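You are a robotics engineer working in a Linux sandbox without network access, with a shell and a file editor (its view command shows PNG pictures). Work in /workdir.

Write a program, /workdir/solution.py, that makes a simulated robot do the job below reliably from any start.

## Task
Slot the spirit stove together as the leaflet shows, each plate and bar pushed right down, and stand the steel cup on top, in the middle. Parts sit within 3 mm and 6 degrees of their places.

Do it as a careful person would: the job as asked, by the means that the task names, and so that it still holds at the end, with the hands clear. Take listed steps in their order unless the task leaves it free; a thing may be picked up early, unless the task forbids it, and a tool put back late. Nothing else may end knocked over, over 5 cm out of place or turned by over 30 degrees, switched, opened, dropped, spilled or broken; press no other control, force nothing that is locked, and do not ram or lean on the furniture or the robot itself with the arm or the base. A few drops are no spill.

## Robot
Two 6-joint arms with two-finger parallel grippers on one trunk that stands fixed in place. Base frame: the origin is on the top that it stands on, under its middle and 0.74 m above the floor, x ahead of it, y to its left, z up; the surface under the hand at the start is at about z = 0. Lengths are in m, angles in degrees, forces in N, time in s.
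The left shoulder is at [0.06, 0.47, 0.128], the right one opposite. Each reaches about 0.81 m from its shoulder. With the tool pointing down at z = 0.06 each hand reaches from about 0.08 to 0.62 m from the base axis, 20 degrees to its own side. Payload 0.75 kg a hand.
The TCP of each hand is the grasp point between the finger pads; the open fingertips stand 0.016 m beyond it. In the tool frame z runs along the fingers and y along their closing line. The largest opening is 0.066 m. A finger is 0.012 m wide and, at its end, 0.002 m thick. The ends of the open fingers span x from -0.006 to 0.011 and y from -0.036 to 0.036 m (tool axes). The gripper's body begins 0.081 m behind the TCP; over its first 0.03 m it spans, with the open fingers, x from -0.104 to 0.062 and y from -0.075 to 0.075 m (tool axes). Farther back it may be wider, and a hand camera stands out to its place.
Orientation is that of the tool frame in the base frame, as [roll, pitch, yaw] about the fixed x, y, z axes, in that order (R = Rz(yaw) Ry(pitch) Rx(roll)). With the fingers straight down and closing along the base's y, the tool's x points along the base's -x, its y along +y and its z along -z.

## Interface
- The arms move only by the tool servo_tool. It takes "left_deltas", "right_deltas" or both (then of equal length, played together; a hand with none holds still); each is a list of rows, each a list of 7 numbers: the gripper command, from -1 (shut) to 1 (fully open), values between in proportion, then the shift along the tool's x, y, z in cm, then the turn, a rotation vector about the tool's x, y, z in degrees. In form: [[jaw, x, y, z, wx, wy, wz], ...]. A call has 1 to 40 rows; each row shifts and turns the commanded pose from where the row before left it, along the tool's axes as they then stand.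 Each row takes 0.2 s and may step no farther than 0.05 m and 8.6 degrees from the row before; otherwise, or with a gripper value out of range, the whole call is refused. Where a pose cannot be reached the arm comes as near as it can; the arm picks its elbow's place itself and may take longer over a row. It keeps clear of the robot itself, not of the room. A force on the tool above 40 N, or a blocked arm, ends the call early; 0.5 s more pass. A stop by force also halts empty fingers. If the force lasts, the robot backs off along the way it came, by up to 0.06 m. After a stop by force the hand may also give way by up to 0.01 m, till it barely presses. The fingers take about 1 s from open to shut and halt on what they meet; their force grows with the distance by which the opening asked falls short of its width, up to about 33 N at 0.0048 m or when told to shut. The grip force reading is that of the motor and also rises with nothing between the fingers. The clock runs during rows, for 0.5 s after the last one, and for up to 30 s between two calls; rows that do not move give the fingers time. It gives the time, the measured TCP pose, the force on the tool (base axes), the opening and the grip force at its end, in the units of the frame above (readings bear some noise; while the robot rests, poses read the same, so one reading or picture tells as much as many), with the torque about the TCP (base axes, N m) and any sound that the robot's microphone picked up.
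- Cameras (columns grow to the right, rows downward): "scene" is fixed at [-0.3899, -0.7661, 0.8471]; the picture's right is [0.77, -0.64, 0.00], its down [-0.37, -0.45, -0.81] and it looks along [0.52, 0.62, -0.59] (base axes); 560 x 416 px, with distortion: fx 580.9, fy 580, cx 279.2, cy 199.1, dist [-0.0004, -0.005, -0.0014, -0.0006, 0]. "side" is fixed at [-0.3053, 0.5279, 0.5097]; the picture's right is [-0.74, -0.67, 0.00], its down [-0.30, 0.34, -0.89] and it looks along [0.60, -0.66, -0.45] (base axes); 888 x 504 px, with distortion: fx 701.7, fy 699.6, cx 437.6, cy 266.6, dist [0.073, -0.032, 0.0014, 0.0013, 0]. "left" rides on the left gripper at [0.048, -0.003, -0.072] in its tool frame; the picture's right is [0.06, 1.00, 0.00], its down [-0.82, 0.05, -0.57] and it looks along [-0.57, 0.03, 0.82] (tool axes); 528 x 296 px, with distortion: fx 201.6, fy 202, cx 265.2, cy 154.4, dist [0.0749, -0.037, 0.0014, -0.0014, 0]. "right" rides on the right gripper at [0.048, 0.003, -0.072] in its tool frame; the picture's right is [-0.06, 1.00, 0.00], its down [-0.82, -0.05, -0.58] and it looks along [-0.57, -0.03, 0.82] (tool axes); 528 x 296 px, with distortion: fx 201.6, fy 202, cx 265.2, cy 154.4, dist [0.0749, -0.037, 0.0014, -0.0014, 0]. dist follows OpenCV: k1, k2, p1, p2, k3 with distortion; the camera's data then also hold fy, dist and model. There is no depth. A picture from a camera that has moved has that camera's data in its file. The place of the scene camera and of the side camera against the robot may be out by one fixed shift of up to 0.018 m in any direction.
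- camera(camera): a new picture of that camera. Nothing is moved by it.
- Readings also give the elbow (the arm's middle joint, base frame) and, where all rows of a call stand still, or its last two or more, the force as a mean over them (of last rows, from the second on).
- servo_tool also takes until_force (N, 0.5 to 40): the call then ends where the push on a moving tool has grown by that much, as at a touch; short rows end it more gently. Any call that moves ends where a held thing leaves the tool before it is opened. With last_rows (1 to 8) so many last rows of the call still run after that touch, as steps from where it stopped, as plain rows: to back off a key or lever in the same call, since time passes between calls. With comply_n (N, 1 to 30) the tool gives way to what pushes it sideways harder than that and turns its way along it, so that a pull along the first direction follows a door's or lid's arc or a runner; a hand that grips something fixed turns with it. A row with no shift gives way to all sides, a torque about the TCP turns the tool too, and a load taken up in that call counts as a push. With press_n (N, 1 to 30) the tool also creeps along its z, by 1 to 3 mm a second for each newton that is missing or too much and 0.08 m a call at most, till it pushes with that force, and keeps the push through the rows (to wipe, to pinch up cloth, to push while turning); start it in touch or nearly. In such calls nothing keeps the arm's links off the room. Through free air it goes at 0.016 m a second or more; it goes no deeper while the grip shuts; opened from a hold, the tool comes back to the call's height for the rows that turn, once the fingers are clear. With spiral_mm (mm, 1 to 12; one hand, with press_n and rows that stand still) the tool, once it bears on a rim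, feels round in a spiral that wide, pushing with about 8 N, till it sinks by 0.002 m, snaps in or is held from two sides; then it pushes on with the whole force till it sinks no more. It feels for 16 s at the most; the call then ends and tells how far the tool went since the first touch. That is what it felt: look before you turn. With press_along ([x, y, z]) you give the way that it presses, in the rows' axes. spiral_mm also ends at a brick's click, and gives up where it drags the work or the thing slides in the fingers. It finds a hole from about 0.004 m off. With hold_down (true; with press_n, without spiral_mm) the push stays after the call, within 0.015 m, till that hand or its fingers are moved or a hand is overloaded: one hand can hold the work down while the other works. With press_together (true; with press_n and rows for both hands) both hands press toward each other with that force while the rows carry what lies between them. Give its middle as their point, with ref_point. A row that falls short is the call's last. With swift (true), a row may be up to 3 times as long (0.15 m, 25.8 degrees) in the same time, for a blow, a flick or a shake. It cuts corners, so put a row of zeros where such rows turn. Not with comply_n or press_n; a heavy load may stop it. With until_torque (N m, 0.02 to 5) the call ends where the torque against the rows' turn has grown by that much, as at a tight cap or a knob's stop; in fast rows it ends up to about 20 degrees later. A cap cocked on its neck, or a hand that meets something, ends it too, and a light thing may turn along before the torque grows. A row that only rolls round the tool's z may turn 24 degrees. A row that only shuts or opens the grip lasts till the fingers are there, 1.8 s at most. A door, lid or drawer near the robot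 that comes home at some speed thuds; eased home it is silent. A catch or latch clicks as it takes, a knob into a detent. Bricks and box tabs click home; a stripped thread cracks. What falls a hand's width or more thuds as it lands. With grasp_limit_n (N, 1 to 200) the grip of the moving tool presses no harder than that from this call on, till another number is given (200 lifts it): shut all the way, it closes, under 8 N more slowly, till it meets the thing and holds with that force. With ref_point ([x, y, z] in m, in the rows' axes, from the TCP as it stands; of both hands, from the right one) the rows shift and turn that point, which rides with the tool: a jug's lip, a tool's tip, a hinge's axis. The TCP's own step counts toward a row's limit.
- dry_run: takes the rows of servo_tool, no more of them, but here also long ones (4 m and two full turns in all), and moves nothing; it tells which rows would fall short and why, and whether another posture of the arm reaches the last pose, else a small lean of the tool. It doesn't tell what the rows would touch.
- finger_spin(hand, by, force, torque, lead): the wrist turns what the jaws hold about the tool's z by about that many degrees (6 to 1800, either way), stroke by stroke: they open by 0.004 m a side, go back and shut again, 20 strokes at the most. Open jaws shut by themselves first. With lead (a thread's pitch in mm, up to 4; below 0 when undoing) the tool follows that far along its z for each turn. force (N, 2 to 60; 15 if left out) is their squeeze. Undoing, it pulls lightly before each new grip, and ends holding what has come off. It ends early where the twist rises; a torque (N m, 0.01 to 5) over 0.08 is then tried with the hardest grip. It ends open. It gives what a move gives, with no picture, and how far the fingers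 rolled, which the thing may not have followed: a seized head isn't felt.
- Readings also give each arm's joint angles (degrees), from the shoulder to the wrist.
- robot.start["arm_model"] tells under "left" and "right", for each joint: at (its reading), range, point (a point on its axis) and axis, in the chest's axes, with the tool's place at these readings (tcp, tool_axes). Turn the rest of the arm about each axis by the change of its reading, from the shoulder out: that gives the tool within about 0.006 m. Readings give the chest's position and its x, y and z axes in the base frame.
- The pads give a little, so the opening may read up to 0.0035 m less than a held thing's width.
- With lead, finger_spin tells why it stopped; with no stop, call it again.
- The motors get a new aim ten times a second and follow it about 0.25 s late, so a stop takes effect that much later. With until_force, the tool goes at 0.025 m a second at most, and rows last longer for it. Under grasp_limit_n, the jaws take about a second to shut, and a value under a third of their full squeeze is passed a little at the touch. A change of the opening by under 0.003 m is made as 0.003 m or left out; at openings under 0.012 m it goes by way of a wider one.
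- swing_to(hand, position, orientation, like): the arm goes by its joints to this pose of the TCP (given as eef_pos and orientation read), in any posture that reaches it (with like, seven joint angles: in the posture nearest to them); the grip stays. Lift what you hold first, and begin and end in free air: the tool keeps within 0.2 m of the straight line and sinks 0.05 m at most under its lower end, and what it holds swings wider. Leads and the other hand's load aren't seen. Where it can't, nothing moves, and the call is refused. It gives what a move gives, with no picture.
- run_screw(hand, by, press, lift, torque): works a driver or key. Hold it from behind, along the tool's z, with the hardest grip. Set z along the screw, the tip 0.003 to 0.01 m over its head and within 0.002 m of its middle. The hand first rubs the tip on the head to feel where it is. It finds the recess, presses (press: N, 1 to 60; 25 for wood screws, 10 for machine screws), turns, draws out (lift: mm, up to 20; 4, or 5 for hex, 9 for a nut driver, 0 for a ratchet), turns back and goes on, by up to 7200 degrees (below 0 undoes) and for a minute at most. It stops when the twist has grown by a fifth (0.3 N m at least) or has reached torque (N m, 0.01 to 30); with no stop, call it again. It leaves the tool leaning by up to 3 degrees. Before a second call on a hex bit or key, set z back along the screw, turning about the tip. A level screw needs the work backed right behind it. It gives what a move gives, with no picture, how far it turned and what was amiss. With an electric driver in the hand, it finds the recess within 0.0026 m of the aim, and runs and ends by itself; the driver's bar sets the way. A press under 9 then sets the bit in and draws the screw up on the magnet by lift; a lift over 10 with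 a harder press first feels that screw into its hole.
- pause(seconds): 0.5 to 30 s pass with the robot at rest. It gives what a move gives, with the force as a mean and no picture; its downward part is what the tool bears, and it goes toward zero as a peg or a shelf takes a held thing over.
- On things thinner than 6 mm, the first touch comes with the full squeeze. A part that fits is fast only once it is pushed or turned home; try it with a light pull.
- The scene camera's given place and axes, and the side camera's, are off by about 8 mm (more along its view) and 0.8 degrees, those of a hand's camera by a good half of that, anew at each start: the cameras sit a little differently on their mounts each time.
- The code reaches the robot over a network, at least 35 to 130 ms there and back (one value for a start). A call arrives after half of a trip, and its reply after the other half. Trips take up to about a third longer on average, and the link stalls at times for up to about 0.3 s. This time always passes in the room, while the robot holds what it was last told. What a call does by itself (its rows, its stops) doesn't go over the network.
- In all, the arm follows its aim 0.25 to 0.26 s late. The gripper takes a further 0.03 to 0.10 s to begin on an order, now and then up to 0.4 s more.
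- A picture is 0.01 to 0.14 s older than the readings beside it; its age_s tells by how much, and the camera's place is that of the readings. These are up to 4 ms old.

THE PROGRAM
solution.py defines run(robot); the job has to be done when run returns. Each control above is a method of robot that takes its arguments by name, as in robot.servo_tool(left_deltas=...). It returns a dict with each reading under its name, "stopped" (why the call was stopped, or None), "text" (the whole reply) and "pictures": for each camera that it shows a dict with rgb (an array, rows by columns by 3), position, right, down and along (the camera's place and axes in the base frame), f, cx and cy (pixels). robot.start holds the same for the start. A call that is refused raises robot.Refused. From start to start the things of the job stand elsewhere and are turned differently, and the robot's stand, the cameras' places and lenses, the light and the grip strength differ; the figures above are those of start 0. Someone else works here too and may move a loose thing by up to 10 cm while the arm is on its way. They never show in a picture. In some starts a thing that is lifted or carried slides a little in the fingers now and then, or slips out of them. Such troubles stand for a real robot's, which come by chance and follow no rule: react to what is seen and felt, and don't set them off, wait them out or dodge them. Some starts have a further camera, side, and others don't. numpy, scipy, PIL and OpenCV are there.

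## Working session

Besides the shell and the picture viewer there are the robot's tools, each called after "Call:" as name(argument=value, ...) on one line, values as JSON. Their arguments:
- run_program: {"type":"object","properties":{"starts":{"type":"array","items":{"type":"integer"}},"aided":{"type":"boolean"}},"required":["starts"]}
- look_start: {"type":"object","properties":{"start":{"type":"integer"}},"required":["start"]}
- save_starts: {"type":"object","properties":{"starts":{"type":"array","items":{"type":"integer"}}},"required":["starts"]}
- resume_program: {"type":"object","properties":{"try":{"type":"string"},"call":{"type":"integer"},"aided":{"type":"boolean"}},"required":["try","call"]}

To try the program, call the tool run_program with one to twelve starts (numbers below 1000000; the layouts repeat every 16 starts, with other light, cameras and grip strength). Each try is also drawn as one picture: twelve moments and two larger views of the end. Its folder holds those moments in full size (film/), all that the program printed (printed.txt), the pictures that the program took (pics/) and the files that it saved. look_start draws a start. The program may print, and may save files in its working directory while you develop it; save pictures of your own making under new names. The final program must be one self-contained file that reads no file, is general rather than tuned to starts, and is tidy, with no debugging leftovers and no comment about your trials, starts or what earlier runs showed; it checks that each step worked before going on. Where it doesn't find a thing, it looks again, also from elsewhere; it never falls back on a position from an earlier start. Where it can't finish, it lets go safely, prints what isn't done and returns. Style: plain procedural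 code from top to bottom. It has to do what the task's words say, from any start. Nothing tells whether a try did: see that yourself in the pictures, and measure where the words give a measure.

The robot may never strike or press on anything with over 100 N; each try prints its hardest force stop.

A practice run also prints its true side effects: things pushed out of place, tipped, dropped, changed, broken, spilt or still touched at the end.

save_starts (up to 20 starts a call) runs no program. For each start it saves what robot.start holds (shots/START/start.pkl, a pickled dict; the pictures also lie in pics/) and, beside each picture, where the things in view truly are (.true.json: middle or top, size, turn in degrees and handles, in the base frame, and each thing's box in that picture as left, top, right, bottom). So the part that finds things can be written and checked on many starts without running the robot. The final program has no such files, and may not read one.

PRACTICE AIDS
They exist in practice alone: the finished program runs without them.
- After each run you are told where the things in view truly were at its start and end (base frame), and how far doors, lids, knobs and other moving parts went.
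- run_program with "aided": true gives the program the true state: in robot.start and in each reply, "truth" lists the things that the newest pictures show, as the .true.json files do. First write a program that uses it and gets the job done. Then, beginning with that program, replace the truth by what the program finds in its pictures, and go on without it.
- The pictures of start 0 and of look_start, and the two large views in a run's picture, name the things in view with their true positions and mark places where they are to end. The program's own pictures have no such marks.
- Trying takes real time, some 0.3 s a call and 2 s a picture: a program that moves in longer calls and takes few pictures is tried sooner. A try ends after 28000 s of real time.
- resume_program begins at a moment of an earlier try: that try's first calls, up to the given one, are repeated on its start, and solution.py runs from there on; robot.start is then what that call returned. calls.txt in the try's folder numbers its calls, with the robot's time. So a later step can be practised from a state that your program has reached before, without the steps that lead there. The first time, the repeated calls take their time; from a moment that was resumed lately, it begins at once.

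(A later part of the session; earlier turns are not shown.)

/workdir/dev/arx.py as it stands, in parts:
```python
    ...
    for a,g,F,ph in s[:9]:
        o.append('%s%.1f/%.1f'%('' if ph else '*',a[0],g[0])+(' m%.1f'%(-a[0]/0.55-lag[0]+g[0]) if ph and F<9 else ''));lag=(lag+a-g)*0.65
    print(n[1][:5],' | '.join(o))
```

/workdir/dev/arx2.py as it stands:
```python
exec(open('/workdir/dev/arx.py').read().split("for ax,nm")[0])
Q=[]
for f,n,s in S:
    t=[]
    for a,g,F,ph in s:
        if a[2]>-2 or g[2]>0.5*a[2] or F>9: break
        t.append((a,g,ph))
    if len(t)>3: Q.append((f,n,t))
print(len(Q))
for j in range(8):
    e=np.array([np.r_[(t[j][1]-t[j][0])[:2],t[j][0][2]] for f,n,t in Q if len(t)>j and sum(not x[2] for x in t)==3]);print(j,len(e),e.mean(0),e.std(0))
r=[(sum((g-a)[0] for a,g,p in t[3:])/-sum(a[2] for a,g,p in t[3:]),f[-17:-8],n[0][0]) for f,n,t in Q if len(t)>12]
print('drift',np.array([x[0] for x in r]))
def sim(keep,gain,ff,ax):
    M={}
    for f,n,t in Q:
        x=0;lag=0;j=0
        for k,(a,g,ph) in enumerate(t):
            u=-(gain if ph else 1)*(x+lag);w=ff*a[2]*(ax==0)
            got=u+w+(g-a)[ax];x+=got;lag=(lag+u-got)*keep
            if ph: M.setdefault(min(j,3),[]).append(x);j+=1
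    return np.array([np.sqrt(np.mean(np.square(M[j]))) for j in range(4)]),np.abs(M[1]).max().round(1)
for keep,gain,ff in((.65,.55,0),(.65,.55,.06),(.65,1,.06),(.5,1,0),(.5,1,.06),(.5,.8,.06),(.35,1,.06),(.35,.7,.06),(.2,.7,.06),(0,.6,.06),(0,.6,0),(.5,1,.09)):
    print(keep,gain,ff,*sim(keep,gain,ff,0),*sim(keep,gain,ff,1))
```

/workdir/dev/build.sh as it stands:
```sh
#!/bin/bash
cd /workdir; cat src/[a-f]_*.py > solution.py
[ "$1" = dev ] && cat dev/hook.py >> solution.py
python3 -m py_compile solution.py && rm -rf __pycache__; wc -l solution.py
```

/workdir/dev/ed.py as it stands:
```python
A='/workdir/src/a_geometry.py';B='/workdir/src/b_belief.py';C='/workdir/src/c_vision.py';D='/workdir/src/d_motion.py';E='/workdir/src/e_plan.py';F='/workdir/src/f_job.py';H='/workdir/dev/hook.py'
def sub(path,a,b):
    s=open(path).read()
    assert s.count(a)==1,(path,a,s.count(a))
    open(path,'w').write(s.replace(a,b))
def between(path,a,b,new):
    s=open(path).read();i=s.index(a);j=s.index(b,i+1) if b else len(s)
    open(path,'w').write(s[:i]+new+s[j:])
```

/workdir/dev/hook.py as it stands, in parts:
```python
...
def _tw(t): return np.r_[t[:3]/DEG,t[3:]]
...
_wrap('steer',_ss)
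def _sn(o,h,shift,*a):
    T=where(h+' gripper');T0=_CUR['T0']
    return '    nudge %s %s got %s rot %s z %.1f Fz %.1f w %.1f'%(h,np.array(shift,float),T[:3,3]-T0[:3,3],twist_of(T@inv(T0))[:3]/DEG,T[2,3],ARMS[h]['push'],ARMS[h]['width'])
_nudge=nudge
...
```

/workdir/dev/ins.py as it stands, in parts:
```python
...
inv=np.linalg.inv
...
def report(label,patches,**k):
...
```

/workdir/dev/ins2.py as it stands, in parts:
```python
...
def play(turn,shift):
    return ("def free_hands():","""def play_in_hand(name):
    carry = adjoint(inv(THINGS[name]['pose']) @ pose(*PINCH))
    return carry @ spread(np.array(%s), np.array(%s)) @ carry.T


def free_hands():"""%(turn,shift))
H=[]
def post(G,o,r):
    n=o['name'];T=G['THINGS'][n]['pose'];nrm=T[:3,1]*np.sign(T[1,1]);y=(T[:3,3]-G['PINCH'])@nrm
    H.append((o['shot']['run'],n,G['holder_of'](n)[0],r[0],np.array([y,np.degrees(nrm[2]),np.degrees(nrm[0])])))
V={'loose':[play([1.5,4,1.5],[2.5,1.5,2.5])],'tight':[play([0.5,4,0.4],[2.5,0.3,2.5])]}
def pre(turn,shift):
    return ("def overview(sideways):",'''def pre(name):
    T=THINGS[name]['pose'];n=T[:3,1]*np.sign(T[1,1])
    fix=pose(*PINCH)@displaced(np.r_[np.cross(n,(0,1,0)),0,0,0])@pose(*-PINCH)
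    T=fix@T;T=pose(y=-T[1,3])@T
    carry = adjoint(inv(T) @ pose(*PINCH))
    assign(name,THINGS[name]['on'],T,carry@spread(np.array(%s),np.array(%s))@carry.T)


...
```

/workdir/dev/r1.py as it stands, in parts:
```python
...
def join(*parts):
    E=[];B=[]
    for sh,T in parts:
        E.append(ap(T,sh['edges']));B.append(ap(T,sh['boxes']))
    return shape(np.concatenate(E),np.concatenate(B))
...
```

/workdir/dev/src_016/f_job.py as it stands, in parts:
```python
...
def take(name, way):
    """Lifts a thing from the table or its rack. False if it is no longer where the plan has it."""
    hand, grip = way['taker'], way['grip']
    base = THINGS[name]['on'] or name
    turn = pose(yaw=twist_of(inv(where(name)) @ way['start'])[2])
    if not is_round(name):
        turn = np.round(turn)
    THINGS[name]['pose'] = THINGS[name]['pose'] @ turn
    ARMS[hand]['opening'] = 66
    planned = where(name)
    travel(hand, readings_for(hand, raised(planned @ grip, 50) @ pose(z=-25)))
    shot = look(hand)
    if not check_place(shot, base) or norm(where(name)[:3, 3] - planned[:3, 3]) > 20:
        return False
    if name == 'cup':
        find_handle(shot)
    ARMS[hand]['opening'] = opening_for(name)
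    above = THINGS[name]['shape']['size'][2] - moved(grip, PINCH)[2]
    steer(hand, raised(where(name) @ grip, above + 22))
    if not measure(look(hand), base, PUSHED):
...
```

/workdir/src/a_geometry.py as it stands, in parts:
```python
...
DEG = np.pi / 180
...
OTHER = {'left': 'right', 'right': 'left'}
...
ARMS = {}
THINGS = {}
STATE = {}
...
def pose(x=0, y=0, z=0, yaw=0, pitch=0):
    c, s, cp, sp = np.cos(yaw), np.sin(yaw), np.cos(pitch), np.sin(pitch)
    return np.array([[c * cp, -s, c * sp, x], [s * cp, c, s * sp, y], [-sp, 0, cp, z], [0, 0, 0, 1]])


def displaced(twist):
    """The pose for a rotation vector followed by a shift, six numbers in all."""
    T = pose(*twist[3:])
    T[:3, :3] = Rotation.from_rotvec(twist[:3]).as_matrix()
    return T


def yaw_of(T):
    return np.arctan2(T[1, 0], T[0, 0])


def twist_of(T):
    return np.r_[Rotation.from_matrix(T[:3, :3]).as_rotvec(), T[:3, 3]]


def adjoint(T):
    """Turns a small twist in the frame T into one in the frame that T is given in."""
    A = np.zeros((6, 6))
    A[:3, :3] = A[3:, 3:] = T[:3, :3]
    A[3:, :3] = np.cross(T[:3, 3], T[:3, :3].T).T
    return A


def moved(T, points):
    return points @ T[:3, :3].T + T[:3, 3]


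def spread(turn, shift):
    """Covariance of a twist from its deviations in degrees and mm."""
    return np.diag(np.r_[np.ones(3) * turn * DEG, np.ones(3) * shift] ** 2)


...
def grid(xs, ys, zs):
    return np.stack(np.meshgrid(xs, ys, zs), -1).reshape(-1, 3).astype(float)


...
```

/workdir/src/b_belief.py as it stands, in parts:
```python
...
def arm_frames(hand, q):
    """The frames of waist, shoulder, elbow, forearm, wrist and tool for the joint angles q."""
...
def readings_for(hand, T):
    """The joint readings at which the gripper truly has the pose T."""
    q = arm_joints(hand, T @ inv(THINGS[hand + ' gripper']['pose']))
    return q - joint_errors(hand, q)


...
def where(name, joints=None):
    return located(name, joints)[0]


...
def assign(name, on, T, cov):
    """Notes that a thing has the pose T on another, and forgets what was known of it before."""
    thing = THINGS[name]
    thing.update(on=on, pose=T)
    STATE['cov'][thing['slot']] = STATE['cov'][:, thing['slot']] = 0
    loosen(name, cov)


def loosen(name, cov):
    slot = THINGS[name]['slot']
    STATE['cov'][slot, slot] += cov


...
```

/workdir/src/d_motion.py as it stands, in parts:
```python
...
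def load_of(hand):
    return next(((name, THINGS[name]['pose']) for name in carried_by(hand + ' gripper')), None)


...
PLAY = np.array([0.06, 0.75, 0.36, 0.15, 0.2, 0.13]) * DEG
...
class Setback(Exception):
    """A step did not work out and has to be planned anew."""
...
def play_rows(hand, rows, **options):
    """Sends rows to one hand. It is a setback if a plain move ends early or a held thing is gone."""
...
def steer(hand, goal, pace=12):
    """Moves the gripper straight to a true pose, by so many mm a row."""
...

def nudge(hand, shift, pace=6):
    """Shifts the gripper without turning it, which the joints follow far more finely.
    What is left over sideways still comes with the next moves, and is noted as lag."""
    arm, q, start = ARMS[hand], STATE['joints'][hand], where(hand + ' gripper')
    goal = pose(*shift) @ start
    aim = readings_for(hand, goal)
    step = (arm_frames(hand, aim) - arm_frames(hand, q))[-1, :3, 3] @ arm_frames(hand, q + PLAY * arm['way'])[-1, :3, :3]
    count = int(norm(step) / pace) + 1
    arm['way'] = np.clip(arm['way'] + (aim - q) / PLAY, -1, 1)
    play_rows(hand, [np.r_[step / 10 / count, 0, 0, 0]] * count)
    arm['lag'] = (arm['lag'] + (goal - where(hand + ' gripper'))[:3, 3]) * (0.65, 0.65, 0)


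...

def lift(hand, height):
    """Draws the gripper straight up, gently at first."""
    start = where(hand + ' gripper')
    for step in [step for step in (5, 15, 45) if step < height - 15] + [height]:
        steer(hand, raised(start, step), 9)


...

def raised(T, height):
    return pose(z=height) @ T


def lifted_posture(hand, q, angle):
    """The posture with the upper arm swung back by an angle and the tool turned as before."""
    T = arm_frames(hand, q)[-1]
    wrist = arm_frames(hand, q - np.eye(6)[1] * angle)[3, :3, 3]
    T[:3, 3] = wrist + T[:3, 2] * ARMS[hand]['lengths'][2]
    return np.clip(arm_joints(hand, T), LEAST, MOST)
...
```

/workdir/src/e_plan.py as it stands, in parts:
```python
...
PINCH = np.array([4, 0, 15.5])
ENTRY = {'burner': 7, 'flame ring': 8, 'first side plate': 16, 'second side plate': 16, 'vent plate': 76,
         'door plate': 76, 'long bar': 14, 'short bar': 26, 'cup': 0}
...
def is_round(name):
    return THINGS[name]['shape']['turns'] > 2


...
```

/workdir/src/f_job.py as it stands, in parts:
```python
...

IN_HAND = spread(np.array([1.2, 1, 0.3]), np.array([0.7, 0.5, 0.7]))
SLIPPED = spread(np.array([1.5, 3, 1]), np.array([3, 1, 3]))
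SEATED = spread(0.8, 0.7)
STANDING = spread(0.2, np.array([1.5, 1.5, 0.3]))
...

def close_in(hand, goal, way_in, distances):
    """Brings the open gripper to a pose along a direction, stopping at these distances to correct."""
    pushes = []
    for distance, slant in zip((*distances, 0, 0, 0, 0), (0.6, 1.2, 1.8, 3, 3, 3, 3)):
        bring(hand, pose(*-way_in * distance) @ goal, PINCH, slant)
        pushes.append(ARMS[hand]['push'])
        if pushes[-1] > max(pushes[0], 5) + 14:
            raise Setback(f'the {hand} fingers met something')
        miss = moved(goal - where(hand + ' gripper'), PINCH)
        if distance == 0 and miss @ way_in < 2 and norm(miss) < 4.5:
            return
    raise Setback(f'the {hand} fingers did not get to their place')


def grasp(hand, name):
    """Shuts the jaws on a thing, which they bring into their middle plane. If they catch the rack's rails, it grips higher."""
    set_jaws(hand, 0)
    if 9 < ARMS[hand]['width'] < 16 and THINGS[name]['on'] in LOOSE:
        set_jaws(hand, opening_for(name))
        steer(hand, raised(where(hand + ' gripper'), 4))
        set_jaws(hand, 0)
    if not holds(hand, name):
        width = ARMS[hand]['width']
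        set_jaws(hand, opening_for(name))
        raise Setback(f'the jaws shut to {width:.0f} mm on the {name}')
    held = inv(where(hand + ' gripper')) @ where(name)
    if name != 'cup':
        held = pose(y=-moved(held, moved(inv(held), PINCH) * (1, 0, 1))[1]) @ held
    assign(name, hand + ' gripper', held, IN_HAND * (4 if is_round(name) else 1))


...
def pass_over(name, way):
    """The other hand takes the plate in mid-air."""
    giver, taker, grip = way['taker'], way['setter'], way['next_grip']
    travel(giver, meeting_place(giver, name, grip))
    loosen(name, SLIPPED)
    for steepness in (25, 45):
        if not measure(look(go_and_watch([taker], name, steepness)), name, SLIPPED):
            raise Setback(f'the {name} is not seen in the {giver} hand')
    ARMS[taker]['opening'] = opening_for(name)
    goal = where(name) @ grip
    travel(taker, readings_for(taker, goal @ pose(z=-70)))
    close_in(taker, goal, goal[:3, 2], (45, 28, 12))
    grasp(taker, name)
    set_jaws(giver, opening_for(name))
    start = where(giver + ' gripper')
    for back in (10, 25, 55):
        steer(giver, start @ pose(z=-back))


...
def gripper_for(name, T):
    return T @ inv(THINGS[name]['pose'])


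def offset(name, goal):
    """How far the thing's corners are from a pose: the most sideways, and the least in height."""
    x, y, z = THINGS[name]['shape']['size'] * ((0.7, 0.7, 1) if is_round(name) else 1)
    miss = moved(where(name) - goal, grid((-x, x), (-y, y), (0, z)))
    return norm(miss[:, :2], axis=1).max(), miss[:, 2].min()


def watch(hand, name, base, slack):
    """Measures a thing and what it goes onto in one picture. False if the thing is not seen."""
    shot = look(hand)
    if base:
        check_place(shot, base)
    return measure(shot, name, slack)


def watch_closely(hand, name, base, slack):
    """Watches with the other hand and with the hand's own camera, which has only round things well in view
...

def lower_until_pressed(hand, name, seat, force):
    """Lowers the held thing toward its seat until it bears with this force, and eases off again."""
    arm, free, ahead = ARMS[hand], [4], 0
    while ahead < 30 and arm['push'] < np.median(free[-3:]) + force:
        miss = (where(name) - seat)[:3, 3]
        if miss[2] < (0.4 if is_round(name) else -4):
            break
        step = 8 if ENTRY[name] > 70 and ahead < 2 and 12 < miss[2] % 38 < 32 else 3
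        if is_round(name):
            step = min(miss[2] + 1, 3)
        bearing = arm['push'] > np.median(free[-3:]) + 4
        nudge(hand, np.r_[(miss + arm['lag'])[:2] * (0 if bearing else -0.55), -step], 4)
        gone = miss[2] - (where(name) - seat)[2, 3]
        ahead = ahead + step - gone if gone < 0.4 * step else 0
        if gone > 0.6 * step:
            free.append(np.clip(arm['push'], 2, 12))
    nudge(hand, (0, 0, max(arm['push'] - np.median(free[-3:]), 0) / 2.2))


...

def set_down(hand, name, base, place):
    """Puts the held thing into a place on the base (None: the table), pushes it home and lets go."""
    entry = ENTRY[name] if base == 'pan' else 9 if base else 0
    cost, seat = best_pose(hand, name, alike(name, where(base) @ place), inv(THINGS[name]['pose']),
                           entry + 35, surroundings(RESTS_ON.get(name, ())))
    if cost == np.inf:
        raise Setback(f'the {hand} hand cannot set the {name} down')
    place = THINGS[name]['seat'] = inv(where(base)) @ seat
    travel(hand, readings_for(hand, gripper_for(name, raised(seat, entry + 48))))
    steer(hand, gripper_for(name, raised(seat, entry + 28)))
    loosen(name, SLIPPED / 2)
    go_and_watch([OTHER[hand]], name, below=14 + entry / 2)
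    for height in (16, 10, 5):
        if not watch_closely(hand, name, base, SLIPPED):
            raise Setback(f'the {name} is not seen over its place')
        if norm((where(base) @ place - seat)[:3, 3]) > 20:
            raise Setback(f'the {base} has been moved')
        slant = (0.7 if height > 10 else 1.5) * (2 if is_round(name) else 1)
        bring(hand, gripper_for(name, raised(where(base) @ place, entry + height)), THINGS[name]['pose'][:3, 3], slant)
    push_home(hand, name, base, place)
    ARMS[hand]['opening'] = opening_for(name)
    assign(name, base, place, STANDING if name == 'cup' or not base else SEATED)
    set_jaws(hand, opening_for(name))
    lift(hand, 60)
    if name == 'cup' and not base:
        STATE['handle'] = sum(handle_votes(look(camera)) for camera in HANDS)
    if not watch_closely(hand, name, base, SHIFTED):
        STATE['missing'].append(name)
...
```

```bash
cd /workdir && cat dev/ed.py | head -30 && cp -r src dev/src_021 && python3 - <<'E'
import sys;sys.path.insert(0,'/workdir/dev')
from ed import *
between(D,'def nudge(','def lift(','''def nudge(hand, shift, pace=6, yaw=0):
    """Shifts the gripper without tilting it, which the joints follow far more finely.
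    What is left over sideways still comes with the next moves, and is noted as lag."""
    arm, q, start = ARMS[hand], STATE['joints'][hand], where(hand + ' gripper')
    goal = pose(*shift) @ turned(start, yaw)
    aim = readings_for(hand, goal)
    step = np.array([(arm_frames(hand, aim) - arm_frames(hand, q))[-1, :3, 3] / 10, (0, 0, yaw / DEG)])
    step = step @ arm_frames(hand, q + PLAY * arm['way'])[-1, :3, :3]
    count = int(norm(step[0]) * 10 / pace) + 1
    arm['way'] = np.clip(arm['way'] + (aim - q) / PLAY, -1, 1)
    play_rows(hand, [step.ravel() / count] * count)
    arm['lag'] = (arm['lag'] + (goal - where(hand + ' gripper'))[:3, 3]) * (0.4, 0.4, 0)


def bring(hand, goal, point, slant):
    """Takes a point of the gripper to where it is in the goal pose. Tilts only if off by more than slant degrees."""
    start = where(hand + ' gripper')
    turn = twist_of(goal @ inv(start))[:3]
    if norm(turn[:2]) > slant * DEG or abs(turn[2]) > 4 * DEG:
        steer(hand, goal, 8)
    else:
        nudge(hand, moved(goal - turned(start, turn[2]), point) - ARMS[hand]['lag'], yaw=turn[2])


''')
sub(D,'''def raised(T, height):
    return pose(z=height) @ T


''','')
sub(A,'''def yaw_of(T):''','''def raised(T, height):
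    return pose(z=height) @ T


def turned(T, yaw):
    return pose(*T[:3, 3], yaw) @ pose(*-T[:3, 3]) @ T


def yaw_of(T):''')
sub(F,'''IN_HAND = spread(np.array([1.2, 1, 0.3]), np.array([0.7, 0.5, 0.7]))
SLIPPED = spread(np.array([1.5, 3, 1]), np.array([3, 1, 3]))
''','''GRIPPED = spread(np.array([0.4, 1, 0.3]), np.array([1, 0.3, 1]))
SLID = spread(np.array([0.3, 4, 0.2]), np.array([2.5, 0.15, 2.5]))
''')
sub(F,'''def close_in(hand''','''def in_jaws(name, cov):
    """The covariance of a held thing's pose for that much play at the fingertips. Round things sit less surely."""
    carry = adjoint(inv(THINGS[name]['pose']) @ pose(*PINCH))
    return carry @ cov @ carry.T + is_round(name) * spread(1.5, 1)


def close_in(hand''')
sub(F,'''    if name != 'cup':
        held = pose(y=-moved(held, moved(inv(held), PINCH) * (1, 0, 1))[1]) @ held
    assign(name, hand + ' gripper', held, IN_HAND * (4 if is_round(name) else 1))
''','''    if not is_round(name):
        held = pose(*PINCH) @ displaced(np.r_[np.cross(held[:3, 1], (0, held[1, 1], 0)), 0, 0, 0]) @ pose(*-PINCH) @ held
    if name != 'cup':
        held = pose(y=-moved(held, moved(inv(held), PINCH) * (1, 0, 1))[1]) @ held
    assign(name, hand + ' gripper', held, 0)
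    loosen(name, in_jaws(name, GRIPPED))
''')
sub(F,'''    loosen(name, SLIPPED)
''','''    loosen(name, in_jaws(name, SLID))
''')
sub(F,"name, steepness)), name, SLIPPED):","name, steepness)), name, in_jaws(name, SLID)):")
between(F,'def offset(','def watch(','''def offset(name, goal):
    """How far the thing's corners are from a pose at the most, sideways and upward."""
    x, y, z = THINGS[name]['shape']['size'] * ((0.7, 0.7, 1) if is_round(name) else 1)
    miss = moved(where(name) - goal, grid((-x, x), (-y, y), (0, z)))
    return norm(miss[:, :2], axis=1).max(), miss[:, 2].max()


''')
between(F,'def lower_until_pressed(','def set_down(','''def lower_until_pressed(hand, name, seat, gain):
    """Lowers the held thing toward its seat until it bears, firmly only if it is nearly there, and eases off again."""
    arm, free, ahead = ARMS[hand], [4], 0
    while ahead < 30:
        miss, push = (where(name) - seat)[:3, 3], arm['push'] - np.median(free[-3:])
        force, floor = (5, 0.4) if is_round(name) else (13 if miss[2] < 7 else 7, -4)
        if push > force or miss[2] < floor:
            break
        step = 8 if ENTRY[name] > 70 and ahead < 2 and 14 < miss[2] % 38 < 32 else 3
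        if is_round(name):
            step = min(miss[2] + 1, 3)
        nudge(hand, np.r_[(miss + arm['lag'])[:2] * (0 if push > 4 else -gain), -step], 4)
        gone = miss[2] - (where(name) - seat)[2, 3]
        ahead = ahead + step - gone if gone < 0.4 * step else 0
        if gone > 0.6 * step:
            free.append(np.clip(arm['push'], 2, 12))
    nudge(hand, (0, 0, max(arm['push'] - np.median(free[-3:]), 0) / 2.2))


def push_home(hand, name, base, place):
    """Pushes the held thing right down, and once more if it is not quite there."""
    for gain, tolerance in ((0.75, 2.8), (0, 4.5)):
        lower_until_pressed(hand, name, where(base) @ place, gain)
        watch(OTHER[hand], name, base, in_jaws(name, SLID))
        aside, above = offset(name, where(base) @ place)
        if aside > 6 or above > 12:
            break
        if above < tolerance:
            return
    raise Setback(f'the {name} does not go down')


''')
sub(F,"    loosen(name, SLIPPED / 2)\n","    loosen(name, in_jaws(name, SLID) / 2)\n")
sub(F,'''    for height in (16, 10, 5):
        if not watch_closely(hand, name, base, SLIPPED):''','''    for height, slant in ((20, 0.7), (13, 1.5), (7, 2.5)):
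        if not watch_closely(hand, name, base, in_jaws(name, SLID)):''')
sub(F,'''        slant = (0.7 if height > 10 else 1.5) * (2 if is_round(name) else 1)
        bring(hand, gripper_for(name, raised(where(base) @ place, entry + height)), THINGS[name]['pose'][:3, 3], slant)
''','''        goal = gripper_for(name, raised(where(base) @ place, entry + height))
        bring(hand, goal, THINGS[name]['pose'][:3, 3], slant + is_round(name))
''')
sub(F,"raised(seat, entry + 28)","raised(seat, entry + 30)")
sub(H,"def _sn(o,h,shift,*a):","def _sn(o,h,shift,*a,**k):")
sub(H,"""    return '    nudge %s %s got %s rot %s z %.1f Fz %.1f w %.1f'%(h,np.array(shift,float),T[:3,3]-T0[:3,3],twist_of(T@inv(T0))[:3]/DEG,T[2,3],ARMS[h]['push'],ARMS[h]['width'])""",
"""    n=load_of(h) and load_of(h)[0];m=''
    if n and 'seat' in THINGS[n]: m=' miss %s'%_tw(twist_of(inv(where('pan')@THINGS[n]['seat'])@where(n)))
    return '    nudge %s %s got %s rot %s z %.1f Fz %.1f w %.1f'%(h,np.array(shift,float),T[:3,3]-T0[:3,3],twist_of(T@inv(T0))[:3]/DEG,T[2,3],ARMS[h]['push'],ARMS[h]['width'])+m""")
E
dev/build.sh dev; grep -n "SLIPPED\|IN_HAND" src/*.py
cat > dev/ins4.py <<'E'
import sys;sys.path.insert(0,'/workdir/dev')
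from ins import *
O=[]
def post(G,o,r):
    n=o['name'];T=G['where']('pan');seat=min(G['alike'](n,T@G['THINGS'][n]['seat']),key=lambda s:np.abs(s-G['where'](n))[:3,:3].sum())
    O.append((o['shot']['run'],r[0],G['offset'](n,seat)))
P=[("def overview(sideways):",'''def play_in_hand(name):
    return in_jaws(name, SLID)


def pre(name):
    held=THINGS[name]['pose']
    if not is_round(name):
        held = pose(*PINCH) @ displaced(np.r_[np.cross(held[:3, 1], (0, held[1, 1], 0)), 0, 0, 0]) @ pose(*-PINCH) @ held
    if name != 'cup':
        held = pose(y=-moved(held, moved(inv(held), PINCH) * (1, 0, 1))[1]) @ held
    assign(name,THINGS[name]['on'], held, 0)
    loosen(name, in_jaws(name, GRIPPED))


def overview(sideways):''')]
R=report('new',P,names=sys.argv[1:],post=post)
for key in sys.argv[1:]:
    last={(run,row[-1][0]) for run,n,row in R if key in n and row}
    print(key,' '.join('%.1f/%.1f'%o[2] for o in O if o[:2] in last))
E
export OMP_NUM_THREADS=1 OPENBLAS_NUM_THREADS=1; (python3 dev/ins4.py plate bar > /tmp/o1.txt &  python3 dev/ins4.py burner ring > /tmp/o2.txt; wait); tail -3 /tmp/o1.txt; cut -c1-260 /tmp/o2.txt
```

```text
A='/workdir/src/a_geometry.py';B='/workdir/src/b_belief.py';C='/workdir/src/c_vision.py';D='/workdir/src/d_motion.py';E='/workdir/src/e_plan.py';F='/workdir/src/f_job.py';H='/workdir/dev/hook.py'
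def sub(path,a,b):
    s=open(path).read()
    assert s.count(a)==1,(path,a,s.count(a))
    open(path,'w').write(s.replace(a,b))
def between(path,a,b,new):
    s=open(path).read();i=s.index(a);j=s.index(b,i+1) if b else len(s)
    open(path,'w').write(s[:i]+new+s[j:])
1668 solution.py
new 0 rms [0.85, 0.66, 0.62] mean [0.2, 0.01, 0.31] chi [0.6 3. ] | new 2 rms [0.83, 0.68, 0.6] mean [0.23, -0.02, 0.25] chi [0.7 1.8] | new 3 rms [0.97, 0.69, 0.47] mean [0.25, 0.09, 0.09] chi [ 3.1 18.6] | last rot median abs [0.51, 0.44, 0.31] [1.96, 1.3, 0.79]
plate 3.4/1.3 0.8/0.4 3.3/1.9 1.8/0.2 0.8/1.0 1.3/0.1 1.9/0.8 1.6/0.4 2.0/-0.1 2.1/1.9 1.3/1.3 2.0/0.9 0.6/0.4 2.5/0.9 1.1/0.8 4.4/2.7 3.5/0.2 2.9/1.0 3.5/0.3 2.4/0.3 2.4/2.2 2.7/1.0 2.9/1.1 1.6/1.8 0.8/1.0 2.8/1.5 3.2/1.6 1.1/0.8 2.0/0.0 1.7/0.1 0.5/0.3 3.2/0.5 0.4/0.2 0.9/0.6 0.7/0.5 1.2/0.9 0.5/0.4 2.3/1.6 3.6/-0.9 2.8/0.7 1.1/0.0 1.4/-0.0 1.2/0.9 1.8/-0.2 1.8/1.7 3.9/7.3 1.1/0.8 1.8/0.8 2.5/1.6 6.9/36.5 2.1/1.0 2.1/0.5 1.7/2.0 0.9/0.5 2.6/0.7
bar 3.3/0.9 1.5/0.5 1.4/0.1 0.5/0.6 1.4/0.3 1.4/-0.9 1.7/0.0 1.6/0.6 1.8/-0.3 2.0/1.7 1.8/0.3 1.7/0.4 0.6/0.0 2.9/7.2 2.3/0.9 1.5/1.4 0.5/0.1 0.6/1.3 2.0/0.8 4.4/1.1 2.8/2.0 1.4/1.6 1.0/0.5 1.3/0.9 2.2/0.7
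   9_start1 burner 67 [1.9 0.6 2. ]0.61/7 [0.4 0.6 0.4]0.74/8 [0.3 0.6 0.9]0.65/1 [1. 0.1 0.5]0.75/1 [0.5 0.5 0.2]0.60/1 [0.3 0.4 -0.2]0.75/1 [0.4 0.1 -0.1]0.56/2 [1. -0. -0.3]0.59/1
   9_start1 flame ring 120 [1.5 0.3 1. ]0.63/0 [0.7 0.8 0. ]0.62/5 [0.7 -1. -0.8]0.61/23 [0.6 0.8 -0.5]0.61/15 [0.4 0. 0.4]0.58/1 [0.3 0.8 -0.3]0.61/2 [1.8 -0.7 4.5]0.73/22
   1_start12 burner 67 [-1.9 0.3 -0.6]0.66/1 [-0.2 -0.5 0.2]0.70/3 [-1. -0.4 0.5]0.64/5 [-0.4 -0.7 -0. ]0.69/0 [-0.3 -0.7 0.1]0.67/1 [-0.2 0.2 0.5]0.68/1 [-1.1 0.3 -0.2]0.70/1
   1_start4 burner 67 [-1.1 -0.5 -0.2]0.60/1 [-0.4 -0.5 0.4]0.79/3 [-0.3 -0.7 0.1]0.62/1 [-0.4 -0.3 -0.3]0.78/1 [-0.1 -0.6 -0.2]0.60/1 [-0.3 -0.4 0.2]0.79/0 [-0.8 -0.7 0.1]0.57/1 [-1.5 -2.1 -6.6]0.63/21
new 0 rms [1.01, 0.58, 0.74] mean [-0.03, 0.01, 0.04] chi [0.5 1.1] | new 2 rms [0.51, 0.55, 0.56] mean [0.12, -0.21, -0.1] chi [0.9 9.5] | new 3 rms [0.53, 0.52, 0.47] mean [0.2, -0.09, -0.11] chi [1.1 5.3] | last rot median abs [0.44, 0.68, 29.78] [1.27, 1.6
burner 1.9/0.2 0.9/0.3 0.7/0.3 1.7/-1.0 1.8/2.6 1.6/0.7 1.7/-0.3 0.8/0.1 1.0/0.4 1.5/0.8 1.5/0.4 4.0/-3.3 1.5/0.4
ring 3.9/6.7 0.6/0.6 1.4/-0.5 1.6/0.5 1.5/0.1 1.5/0.1 1.0/0.6 1.2/-0.5 1.9/0.7 1.0/0.6 2.1/0.4 1.3/0.6 1.6/-0.2
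```

```bash
cd /workdir && python3 - <<'E'
import sys;sys.path.insert(0,'/workdir/dev')
from ed import *
sub(F,"        watch(OTHER[hand], name, base, in_jaws(name, SLID))\n        aside","        watch_closely(hand, name, base, in_jaws(name, SLID))\n        aside")
E
dev/build.sh dev
cat dev/score.py
```

```text
1668 solution.py
# score.py RUNPREFIX... : end state of aided runs, in the pan's frame
import sys,glob,pickle,numpy as np,re
def score(things):
    by={}
    for t in things: by.setdefault(t['name'],[]).append(t)
    if 'stove pan' not in by: return 'no pan'
    p=by['stove pan'][0];a=np.radians(p['yaw']+90);R=np.array([[np.cos(a),np.sin(a)],[-np.sin(a),np.cos(a)]])
    out=[];ok=True
    for n,x,y,z in(('spirit burner',0,0,25),('flame ring',0,0,44),('side plate',0,60,44),('vent plate',50,0,44),('door plate',50,0,44),('long pot bar',0,0,81),('short pot bar',0,0,81),('steel cup',0,0,129)):
        if n not in by: out.append(n+' ?');ok=False
        for t in by.get(n,[]):
            c=np.array(t['centre'])*1000
            if n=='steel cup': c[:2]-=14*np.array([np.cos(np.radians(t['yaw'])),np.sin(np.radians(t['yaw']))])
            d=np.r_[R@(c[:2]-np.array(p['centre'][:2])*1000),c[2]-z]
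            d[:2]=np.abs(d[:2])-(x,y);e=np.linalg.norm(d)
            ok&=e<3 and t.get('tilt',0)<6
            out.append('%s %.1f%s'%(n.split()[0] if n[0] not in 'f' and n!='spirit burner' and n!='steel cup' else n.split()[1],e,'/t%d'%t['tilt'] if t.get('tilt',0)>1 else ''))
    return ('OK   ' if ok else 'FAIL ')+', '.join(out)
if __name__=='__main__':
  for pre in sys.argv[1:]:
    for d in sorted(glob.glob('/workdir/runs/%s*'%pre)):
        try: start,rec=pickle.load(open(d+'/rec.pkl','rb'))
        except Exception as e: print(d,e);continue
        last={}
        for n,k,o in rec:
            ts=o.get('truth') or []
            ts=ts['things'] if isinstance(ts,dict) else ts
            for name in {t['name'] for t in ts}:
                some=[t for t in ts if t['name']==name]
                if len(some)>=len(last.get(name,[])): last[name]=some
        L=open(d+'/log.txt').read()
        print(d.split('/')[-1],len(rec),'calls',score(sum(last.values(),[])),'setbacks',L.count('SETBACK'))
```

Call:
run_program(starts=[16,17,18,19,26,27,30,31], aided=true)

```text
start 16: the program ran to its end; ended at 837 s after 738 calls; force stops 0; side effects: none; picture: runs/022_start16/film.png
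truly, at the start (base frame, m): stove pan middle [0.25, 0.016, 0.011], turned -109.0 degrees; side plate middle [0.193, 0.217, 0.05], turned -15.0 degrees; side plate middle [0.221, -0.285, 0.05], turned 6.0 degrees; door plate middle [0.215, -0.235, 0.05], turned 6.0 degrees; vent plate middle [0.206, 0.266, 0.05], turned -15.0 degrees; long pot bar middle [0.18, 0.169, 0.025], turned -15.0 degrees; short pot bar middle [0.21, -0.185, 0.025], turned 6.0 degrees; spirit burner middle [0.483, 0.207, 0.019], turned -16.0 degrees; flame ring middle [0.394, 0.064, 0.008], turned -155.0 degrees; steel cup middle [0.448, -0.224, 0.035], turned -120.0 degrees; plate rest middle [0.193, 0.217, 0.011], turned -105.0 degrees; plate rest middle [0.215, -0.235, 0.011], turned -84.0 degrees; stove leaflet middle [0.645, -0.074, 0.133], turned -84.0 degrees; penlight cell middle [0.265, -0.48, 0.012], turned -90.0 degrees; green flashlight middle [0.38, -0.535, 0.073], turned -81.0 degrees; penlight cell middle [0.265, -0.52, 0.012], turned -90.0 degrees
truly, at the end (base frame, m): stove pan middle [0.25, 0.016, 0.011], turned -109.0 degrees; side plate middle [0.27, 0.073, 0.044], turned -19.0 degrees; side plate middle [0.231, -0.041, 0.044], turned -19.0 degrees; door plate middle [0.298, 0.0, 0.044], turned 71.0 degrees; vent plate middle [0.203, 0.032, 0.044], turned -109.0 degrees; long pot bar middle [0.251, 0.016, 0.081], turned -109.0 degrees; short pot bar middle [0.251, 0.016, 0.081], turned -19.0 degrees; spirit burner middle [0.25, 0.017, 0.025], turned -80.0 degrees; flame ring middle [0.25, 0.017, 0.044], turned -178.0 degrees; steel cup middle [0.259, 0.003, 0.129], turned -63.0 degrees; green flashlight middle [0.38, -0.535, 0.073], turned -81.0 degrees; penlight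 cell middle [0.265, -0.48, 0.012], turned -90.0 degrees; penlight cell middle [0.265, -0.52, 0.012], turned -90.0 degrees; d cell middle [0.265, -0.569, 0.022], turned -90.0 degrees; battery rest middle [0.265, -0.56, 0.004], turned -90.0 degrees; yellow flashlight middle [0.39, -0.625, 0.098], turned -112.0 degrees
Setback: the vent plate does not go down
Setback: the door plate does not go down
The stove is put together and the cup stands on it.

start 17: the program ran to its end; ended at 741 s after 595 calls; force stops 0; side effects: none; picture: runs/022_start17/film.png
truly, at the start (base frame, m): stove pan middle [0.317, 0.142, 0.011], turned -99.0 degrees; side plate middle [0.243, 0.351, 0.05], turned 28.0 degrees; side plate middle [0.274, -0.146, 0.05], turned -13.0 degrees; door plate middle [0.285, -0.097, 0.05], turned -13.0 degrees; vent plate middle [0.219, 0.395, 0.05], turned 28.0 degrees; long pot bar middle [0.267, 0.307, 0.025], turned 28.0 degrees; short pot bar middle [0.296, -0.048, 0.025], turned -13.0 degrees; spirit burner middle [0.4, 0.343, 0.019], turned -72.0 degrees; flame ring middle [0.458, 0.12, 0.008], turned -33.0 degrees; steel cup middle [0.463, -0.011, 0.035], turned -4.0 degrees; plate rest middle [0.285, -0.097, 0.011], turned -103.0 degrees; plate rest middle [0.243, 0.351, 0.011], turned -62.0 degrees; penlight cell middle [0.265, -0.33, 0.012], turned -90.0 degrees; stove leaflet middle [0.643, 0.119, 0.133], turned -92.0 degrees; penlight cell middle [0.265, -0.37, 0.012], turned -90.0 degrees; green flashlight middle [0.38, -0.385, 0.073], turned -81.0 degrees
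truly, at the end (base frame, m): stove pan middle [0.317, 0.142, 0.011], turned -99.0 degrees; side plate middle [0.308, 0.082, 0.044], turned -9.0 degrees; side plate middle [0.327, 0.2, 0.044], turned 171.0 degrees; door plate middle [0.267, 0.149, 0.044], turned 81.0 degrees; vent plate middle [0.366, 0.133, 0.044], turned -99.0 degrees; long pot bar middle [0.318, 0.141, 0.081], turned -99.0 degrees; short pot bar middle [0.317, 0.14, 0.081], turned -9.0 degrees; spirit burner middle [0.317, 0.142, 0.025], turned -101.0 degrees; flame ring middle [0.316, 0.142, 0.044], turned -26.0 degrees; steel cup middle [0.332, 0.141, 0.129], turned -2.0 degrees; yellow flashlight middle [0.39, -0.475, 0.098], turned -112.0 degrees; green flashlight middle [0.38, -0.385, 0.073], turned -81.0 degrees; d cell middle [0.265, -0.419, 0.022], turned -90.0 degrees; d cell middle [0.265, -0.479, 0.022], turned -90.0 degrees; penlight cell middle [0.265, -0.37, 0.012], turned -90.0 degrees; battery rest middle [0.265, -0.41, 0.004], turned -90.0 degrees
Setback: the flame ring is not where it was
The stove is put together and the cup stands on it.

start 18: the program ran to its end; ended at 687 s after 575 calls; force stops 0; side effects: none; picture: runs/022_start18/film.png
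truly, at the start (base frame, m): stove pan middle [0.229, 0.006, 0.011], turned 119.0 degrees; side plate middle [0.387, 0.224, 0.05], turned -5.0 degrees; side plate middle [0.307, -0.31, 0.05], turned 19.0 degrees; door plate middle [0.291, -0.263, 0.05], turned 19.0 degrees; vent plate middle [0.391, 0.274, 0.05], turned -5.0 degrees; long pot bar middle [0.382, 0.174, 0.025], turned -5.0 degrees; short pot bar middle [0.274, -0.216, 0.025], turned 19.0 degrees; spirit burner middle [0.176, 0.262, 0.019], turned -69.0 degrees; flame ring middle [0.376, 0.063, 0.008], turned 96.0 degrees; steel cup middle [0.415, -0.122, 0.035], turned -6.0 degrees; plate rest middle [0.291, -0.263, 0.011], turned -71.0 degrees; plate rest middle [0.387, 0.224, 0.011], turned -95.0 degrees; stove leaflet middle [0.634, 0.011, 0.133], turned -95.0 degrees; penlight cell middle [0.265, -0.48, 0.012], turned -90.0 degrees; green flashlight middle [0.38, -0.535, 0.073], turned -81.0 degrees; penlight cell middle [0.265, -0.52, 0.012], turned -90.0 degrees
truly, at the end (base frame, m): stove pan middle [0.229, 0.006, 0.011], turned 119.0 degrees; side plate middle [0.201, 0.059, 0.044], turned -151.0 degrees; side plate middle [0.259, -0.045, 0.044], turned 29.0 degrees; door plate middle [0.186, -0.017, 0.044], turned 119.0 degrees; vent plate middle [0.273, 0.03, 0.044], turned -61.0 degrees; long pot bar middle [0.23, 0.007, 0.081], turned -61.0 degrees; short pot bar middle [0.23, 0.007, 0.081], turned 29.0 degrees; spirit burner middle [0.229, 0.006, 0.025], turned -70.0 degrees; flame ring middle [0.229, 0.005, 0.044], turned 82.0 degrees; steel cup middle [0.242, 0.012, 0.129], turned 22.0 degrees; green flashlight middle [0.38, -0.535, 0.073], turned -81.0 degrees; penlight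 cell middle [0.265, -0.48, 0.012], turned -90.0 degrees; penlight cell middle [0.265, -0.52, 0.012], turned -90.0 degrees; d cell middle [0.265, -0.569, 0.022], turned -90.0 degrees; battery rest middle [0.265, -0.56, 0.004], turned -90.0 degrees; yellow flashlight middle [0.39, -0.625, 0.098], turned -112.0 degrees
The stove is put together and the cup stands on it.

start 19: the program ran to its end; ended at 1417 s after 1121 calls; force stops 0; side effects: none; picture: runs/022_start19/film.png
truly, at the start (base frame, m): stove pan middle [0.192, 0.216, 0.011], turned 84.0 degrees; side plate middle [0.269, 0.438, 0.05], turned 7.0 degrees; side plate middle [0.259, -0.022, 0.05], turned 30.0 degrees; door plate middle [0.234, 0.022, 0.05], turned 30.0 degrees; vent plate middle [0.263, 0.487, 0.05], turned 7.0 degrees; long pot bar middle [0.275, 0.388, 0.025], turned 7.0 degrees; short pot bar middle [0.21, 0.065, 0.025], turned 30.0 degrees; spirit burner middle [0.352, 0.311, 0.019], turned 84.0 degrees; flame ring middle [0.337, 0.214, 0.008], turned -117.0 degrees; steel cup middle [0.4, 0.111, 0.035], turned -162.0 degrees; yellow flashlight middle [0.34, -0.425, 0.098], turned -112.0 degrees; green flashlight middle [0.33, -0.335, 0.073], turned -81.0 degrees; flashlight leaflet middle [0.559, -0.625, 0.133], turned -90.0 degrees; d cell middle [0.215, -0.429, 0.022], turned -90.0 degrees; d cell middle [0.215, -0.369, 0.022], turned -90.0 degrees; plate rest middle [0.269, 0.438, 0.011], turned -83.0 degrees
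truly, at the end (base frame, m): stove pan middle [0.192, 0.216, 0.011], turned 84.0 degrees; side plate middle [0.269, 0.438, 0.05], turned 7.0 degrees; side plate middle [0.259, -0.022, 0.05], turned 30.0 degrees; door plate middle [0.234, 0.022, 0.05], turned 30.0 degrees; vent plate middle [0.263, 0.487, 0.05], turned 7.0 degrees; long pot bar middle [0.275, 0.388, 0.025], turned 7.0 degrees; short pot bar middle [0.21, 0.065, 0.025], turned 30.0 degrees; spirit burner middle [0.299, 0.278, 0.028], turned -25.0 degrees; flame ring middle [0.337, 0.214, 0.008], turned -117.0 degrees; steel cup middle [0.4, 0.111, 0.035], turned -162.0 degrees; yellow flashlight middle [0.34, -0.425, 0.098], turned -112.0 degrees; green flashlight middle [0.33, -0.335, 0.073], turned -81.0 degrees; d cell middle [0.215, -0.429, 0.022], turned -90.0 degrees; d cell middle [0.215, -0.369, 0.022], turned -90.0 degrees; plate rest middle [0.269, 0.438, 0.011], turned -83.0 degrees; battery rest middle [0.215, -0.36, 0.004], turned -90.0 degrees
Setback: the burner has slipped from the left hand
Setback: cannot find the burner
Setback: cannot find the burner
Setback: cannot find the burner
Setback: cannot find the burner
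Setback: cannot find the burner
Setback: cannot find the burner
Setback: cannot find the burner
Setback: cannot find the burner
Setback: cannot find the burner
Setback: cannot find the burner
Setback: cannot find the burner
Setback: cannot find the burner
Not done: burner, flame ring, first side plate, second side plate, vent plate, door plate, long bar, short bar, cup

start 26: the program ran to its end; ended at 734 s after 614 calls; force stops 0; side effects: none; picture: runs/022_start26/film.png
truly, at the start (base frame, m): stove pan middle [0.239, 0.132, 0.011], turned -91.0 degrees; side plate middle [0.211, 0.322, 0.05], turned -6.0 degrees; side plate middle [0.313, -0.158, 0.05], turned 23.0 degrees; door plate middle [0.293, -0.112, 0.05], turned 23.0 degrees; vent plate middle [0.216, 0.372, 0.05], turned -6.0 degrees; long pot bar middle [0.206, 0.272, 0.025], turned -6.0 degrees; short pot bar middle [0.273, -0.066, 0.025], turned 23.0 degrees; spirit burner middle [0.454, 0.284, 0.019], turned 52.0 degrees; flame ring middle [0.403, 0.166, 0.008], turned 41.0 degrees; steel cup middle [0.458, 0.018, 0.035], turned -65.0 degrees; plate rest middle [0.293, -0.112, 0.011], turned -67.0 degrees; plate rest middle [0.211, 0.322, 0.011], turned -96.0 degrees; penlight cell middle [0.265, -0.33, 0.012], turned -90.0 degrees; green flashlight middle [0.38, -0.385, 0.073], turned -81.0 degrees; penlight cell middle [0.265, -0.37, 0.012], turned -90.0 degrees; d cell middle [0.265, -0.419, 0.022], turned -90.0 degrees
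truly, at the end (base frame, m): stove pan middle [0.239, 0.132, 0.011], turned -91.0 degrees; side plate middle [0.239, 0.192, 0.044], turned 0.0 degrees; side plate middle [0.238, 0.072, 0.044], turned 180.0 degrees; door plate middle [0.188, 0.132, 0.044], turned 89.0 degrees; vent plate middle [0.289, 0.132, 0.044], turned -91.0 degrees; long pot bar middle [0.239, 0.131, 0.081], turned -91.0 degrees; short pot bar middle [0.239, 0.132, 0.081], turned 0.0 degrees; spirit burner middle [0.238, 0.132, 0.025], turned -6.0 degrees; flame ring middle [0.238, 0.133, 0.044], turned 43.0 degrees; steel cup middle [0.242, 0.12, 0.129], turned -72.0 degrees; yellow flashlight middle [0.39, -0.475, 0.098], turned -112.0 degrees; green flashlight middle [0.38, -0.385, 0.073], turned -81.0 degrees; d cell middle [0.265, -0.419, 0.022], turned -90.0 degrees; d cell middle [0.265, -0.479, 0.022], turned -90.0 degrees; penlight cell middle [0.265, -0.37, 0.012], turned -90.0 degrees; battery rest middle [0.265, -0.41, 0.004], turned -90.0 degrees
Setback: the flame ring has slipped from the left hand
Setback: the jaws shut to 13 mm on the short bar
The stove is put together and the cup stands on it.

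start 27: the program ran to its end; ended at 751 s after 624 calls; force stops 0; side effects: none; picture: runs/022_start27/film.png
truly, at the start (base frame, m): stove pan middle [0.268, 0.005, 0.011], turned -131.0 degrees; side plate middle [0.315, 0.213, 0.05], turned 5.0 degrees; side plate middle [0.326, -0.305, 0.05], turned -8.0 degrees; door plate middle [0.333, -0.255, 0.05], turned -8.0 degrees; vent plate middle [0.311, 0.262, 0.05], turned 5.0 degrees; long pot bar middle [0.319, 0.163, 0.025], turned 5.0 degrees; short pot bar middle [0.34, -0.206, 0.025], turned -8.0 degrees; spirit burner middle [0.47, 0.137, 0.019], turned -112.0 degrees; flame ring middle [0.484, -0.024, 0.008], turned 65.0 degrees; steel cup middle [0.469, -0.218, 0.035], turned 109.0 degrees; plate rest middle [0.315, 0.213, 0.011], turned -85.0 degrees; plate rest middle [0.333, -0.255, 0.011], turned -98.0 degrees; stove leaflet middle [0.649, -0.011, 0.133], turned -93.0 degrees; penlight cell middle [0.265, -0.48, 0.012], turned -90.0 degrees; green flashlight middle [0.38, -0.535, 0.073], turned -81.0 degrees; penlight cell middle [0.265, -0.52, 0.012], turned -90.0 degrees
truly, at the end (base frame, m): stove pan middle [0.269, 0.005, 0.011], turned -131.0 degrees; side plate middle [0.308, 0.05, 0.044], turned -41.0 degrees; side plate middle [0.23, -0.041, 0.044], turned 139.0 degrees; door plate middle [0.307, -0.028, 0.044], turned 49.0 degrees; vent plate middle [0.231, 0.038, 0.044], turned -131.0 degrees; long pot bar middle [0.27, 0.004, 0.081], turned -131.0 degrees; short pot bar middle [0.27, 0.005, 0.081], turned -41.0 degrees; spirit burner middle [0.269, 0.005, 0.025], turned -35.0 degrees; flame ring middle [0.27, 0.006, 0.044], turned 82.0 degrees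; steel cup middle [0.259, 0.012, 0.129], turned 144.0 degrees; green flashlight middle [0.38, -0.535, 0.073], turned -81.0 degrees; penlight cell middle [0.265, -0.48, 0.012], turned -90.0 degrees; penlight cell middle [0.265, -0.52, 0.012], turned -90.0 degrees; d cell middle [0.265, -0.569, 0.022], turned -90.0 degrees; battery rest middle [0.265, -0.56, 0.004], turned -90.0 degrees; yellow flashlight middle [0.39, -0.625, 0.098], turned -112.0 degrees
Setback: the short bar does not go down
Setback: the short bar is not seen over its place
The stove is put together and the cup stands on it.

start 30: the program ran to its end; ended at 720 s after 587 calls; force stops 0; side effects: none; picture: runs/022_start30/film.png
truly, at the start (base frame, m): stove pan middle [0.22, 0.101, 0.011], turned -59.0 degrees; side plate middle [0.172, 0.302, 0.05], turned -5.0 degrees; side plate middle [0.164, -0.197, 0.05], turned -12.0 degrees; door plate middle [0.174, -0.148, 0.05], turned -12.0 degrees; vent plate middle [0.176, 0.351, 0.05], turned -5.0 degrees; long pot bar middle [0.167, 0.252, 0.025], turned -5.0 degrees; short pot bar middle [0.185, -0.099, 0.025], turned -12.0 degrees; spirit burner middle [0.331, 0.385, 0.019], turned 84.0 degrees; flame ring middle [0.421, 0.085, 0.008], turned 94.0 degrees; steel cup middle [0.403, -0.079, 0.035], turned 31.0 degrees; plate rest middle [0.174, -0.148, 0.011], turned -102.0 degrees; plate rest middle [0.172, 0.302, 0.011], turned -95.0 degrees; stove leaflet middle [0.602, 0.151, 0.133], turned -90.0 degrees; penlight cell middle [0.215, -0.38, 0.012], turned -90.0 degrees; green flashlight middle [0.33, -0.435, 0.073], turned -81.0 degrees; penlight cell middle [0.215, -0.42, 0.012], turned -90.0 degrees
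truly, at the end (base frame, m): stove pan middle [0.22, 0.101, 0.011], turned -59.0 degrees; side plate middle [0.19, 0.153, 0.044], turned -149.0 degrees; side plate middle [0.251, 0.051, 0.044], turned 31.0 degrees; door plate middle [0.177, 0.076, 0.044], turned 121.0 degrees; vent plate middle [0.263, 0.128, 0.044], turned -59.0 degrees; long pot bar middle [0.221, 0.102, 0.081], turned -59.0 degrees; short pot bar middle [0.22, 0.103, 0.081], turned 31.0 degrees; spirit burner middle [0.22, 0.102, 0.025], turned 39.0 degrees; flame ring middle [0.22, 0.101, 0.044], turned -176.0 degrees; steel cup middle [0.228, 0.113, 0.129], turned 56.0 degrees; green flashlight middle [0.33, -0.435, 0.073], turned -81.0 degrees; yellow flashlight middle [0.34, -0.525, 0.098], turned -112.0 degrees; d cell middle [0.215, -0.469, 0.022], turned -90.0 degrees; penlight cell middle [0.215, -0.42, 0.012], turned -90.0 degrees; d cell middle [0.215, -0.529, 0.022], turned -90.0 degrees; penlight cell middle [0.215, -0.38, 0.012], turned -90.0 degrees
The stove is put together and the cup stands on it.

start 31: the program ran to its end; ended at 776 s after 599 calls; force stops 0; side effects: none; picture: runs/022_start31/film.png
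truly, at the start (base frame, m): stove pan middle [0.232, 0.173, 0.011], turned 87.0 degrees; side plate middle [0.281, 0.395, 0.05], turned 14.0 degrees; side plate middle [0.302, -0.159, 0.05], turned 14.0 degrees; door plate middle [0.29, -0.111, 0.05], turned 14.0 degrees; vent plate middle [0.269, 0.443, 0.05], turned 14.0 degrees; long pot bar middle [0.293, 0.346, 0.025], turned 14.0 degrees; short pot bar middle [0.277, -0.062, 0.025], turned 14.0 degrees; spirit burner middle [0.455, 0.38, 0.019], turned 112.0 degrees; flame ring middle [0.472, 0.241, 0.008], turned 18.0 degrees; steel cup middle [0.396, 0.072, 0.035], turned 87.0 degrees; yellow flashlight middle [0.39, -0.475, 0.098], turned -112.0 degrees; green flashlight middle [0.38, -0.385, 0.073], turned -81.0 degrees; d cell middle [0.265, -0.479, 0.022], turned -90.0 degrees; d cell middle [0.265, -0.419, 0.022], turned -90.0 degrees; battery rest middle [0.265, -0.41, 0.004], turned -90.0 degrees; penlight cell middle [0.265, -0.37, 0.012], turned -90.0 degrees
truly, at the end (base frame, m): stove pan middle [0.139, 0.189, 0.011], turned 86.0 degrees; side plate middle [0.136, 0.129, 0.044], turned -4.0 degrees; side plate middle [0.144, 0.249, 0.044], turned 176.0 degrees; door plate middle [0.09, 0.192, 0.044], turned 86.0 degrees; vent plate middle [0.19, 0.185, 0.044], turned -94.0 degrees; long pot bar middle [0.14, 0.189, 0.081], turned -93.0 degrees; short pot bar middle [0.14, 0.189, 0.081], turned 176.0 degrees; spirit burner middle [0.139, 0.189, 0.025], turned 166.0 degrees; flame ring middle [0.14, 0.189, 0.044], turned 118.0 degrees; steel cup middle [0.146, 0.203, 0.129], turned 67.0 degrees; yellow flashlight middle [0.39, -0.475, 0.098], turned -112.0 degrees; green flashlight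 middle [0.38, -0.385, 0.073], turned -81.0 degrees; d cell middle [0.265, -0.419, 0.022], turned -90.0 degrees; d cell middle [0.265, -0.479, 0.022], turned -90.0 degrees; penlight cell middle [0.265, -0.37, 0.012], turned -90.0 degrees; plate rest middle [0.28, 0.396, 0.011], turned -76.0 degrees
The stove is put together and the cup stands on it.
```

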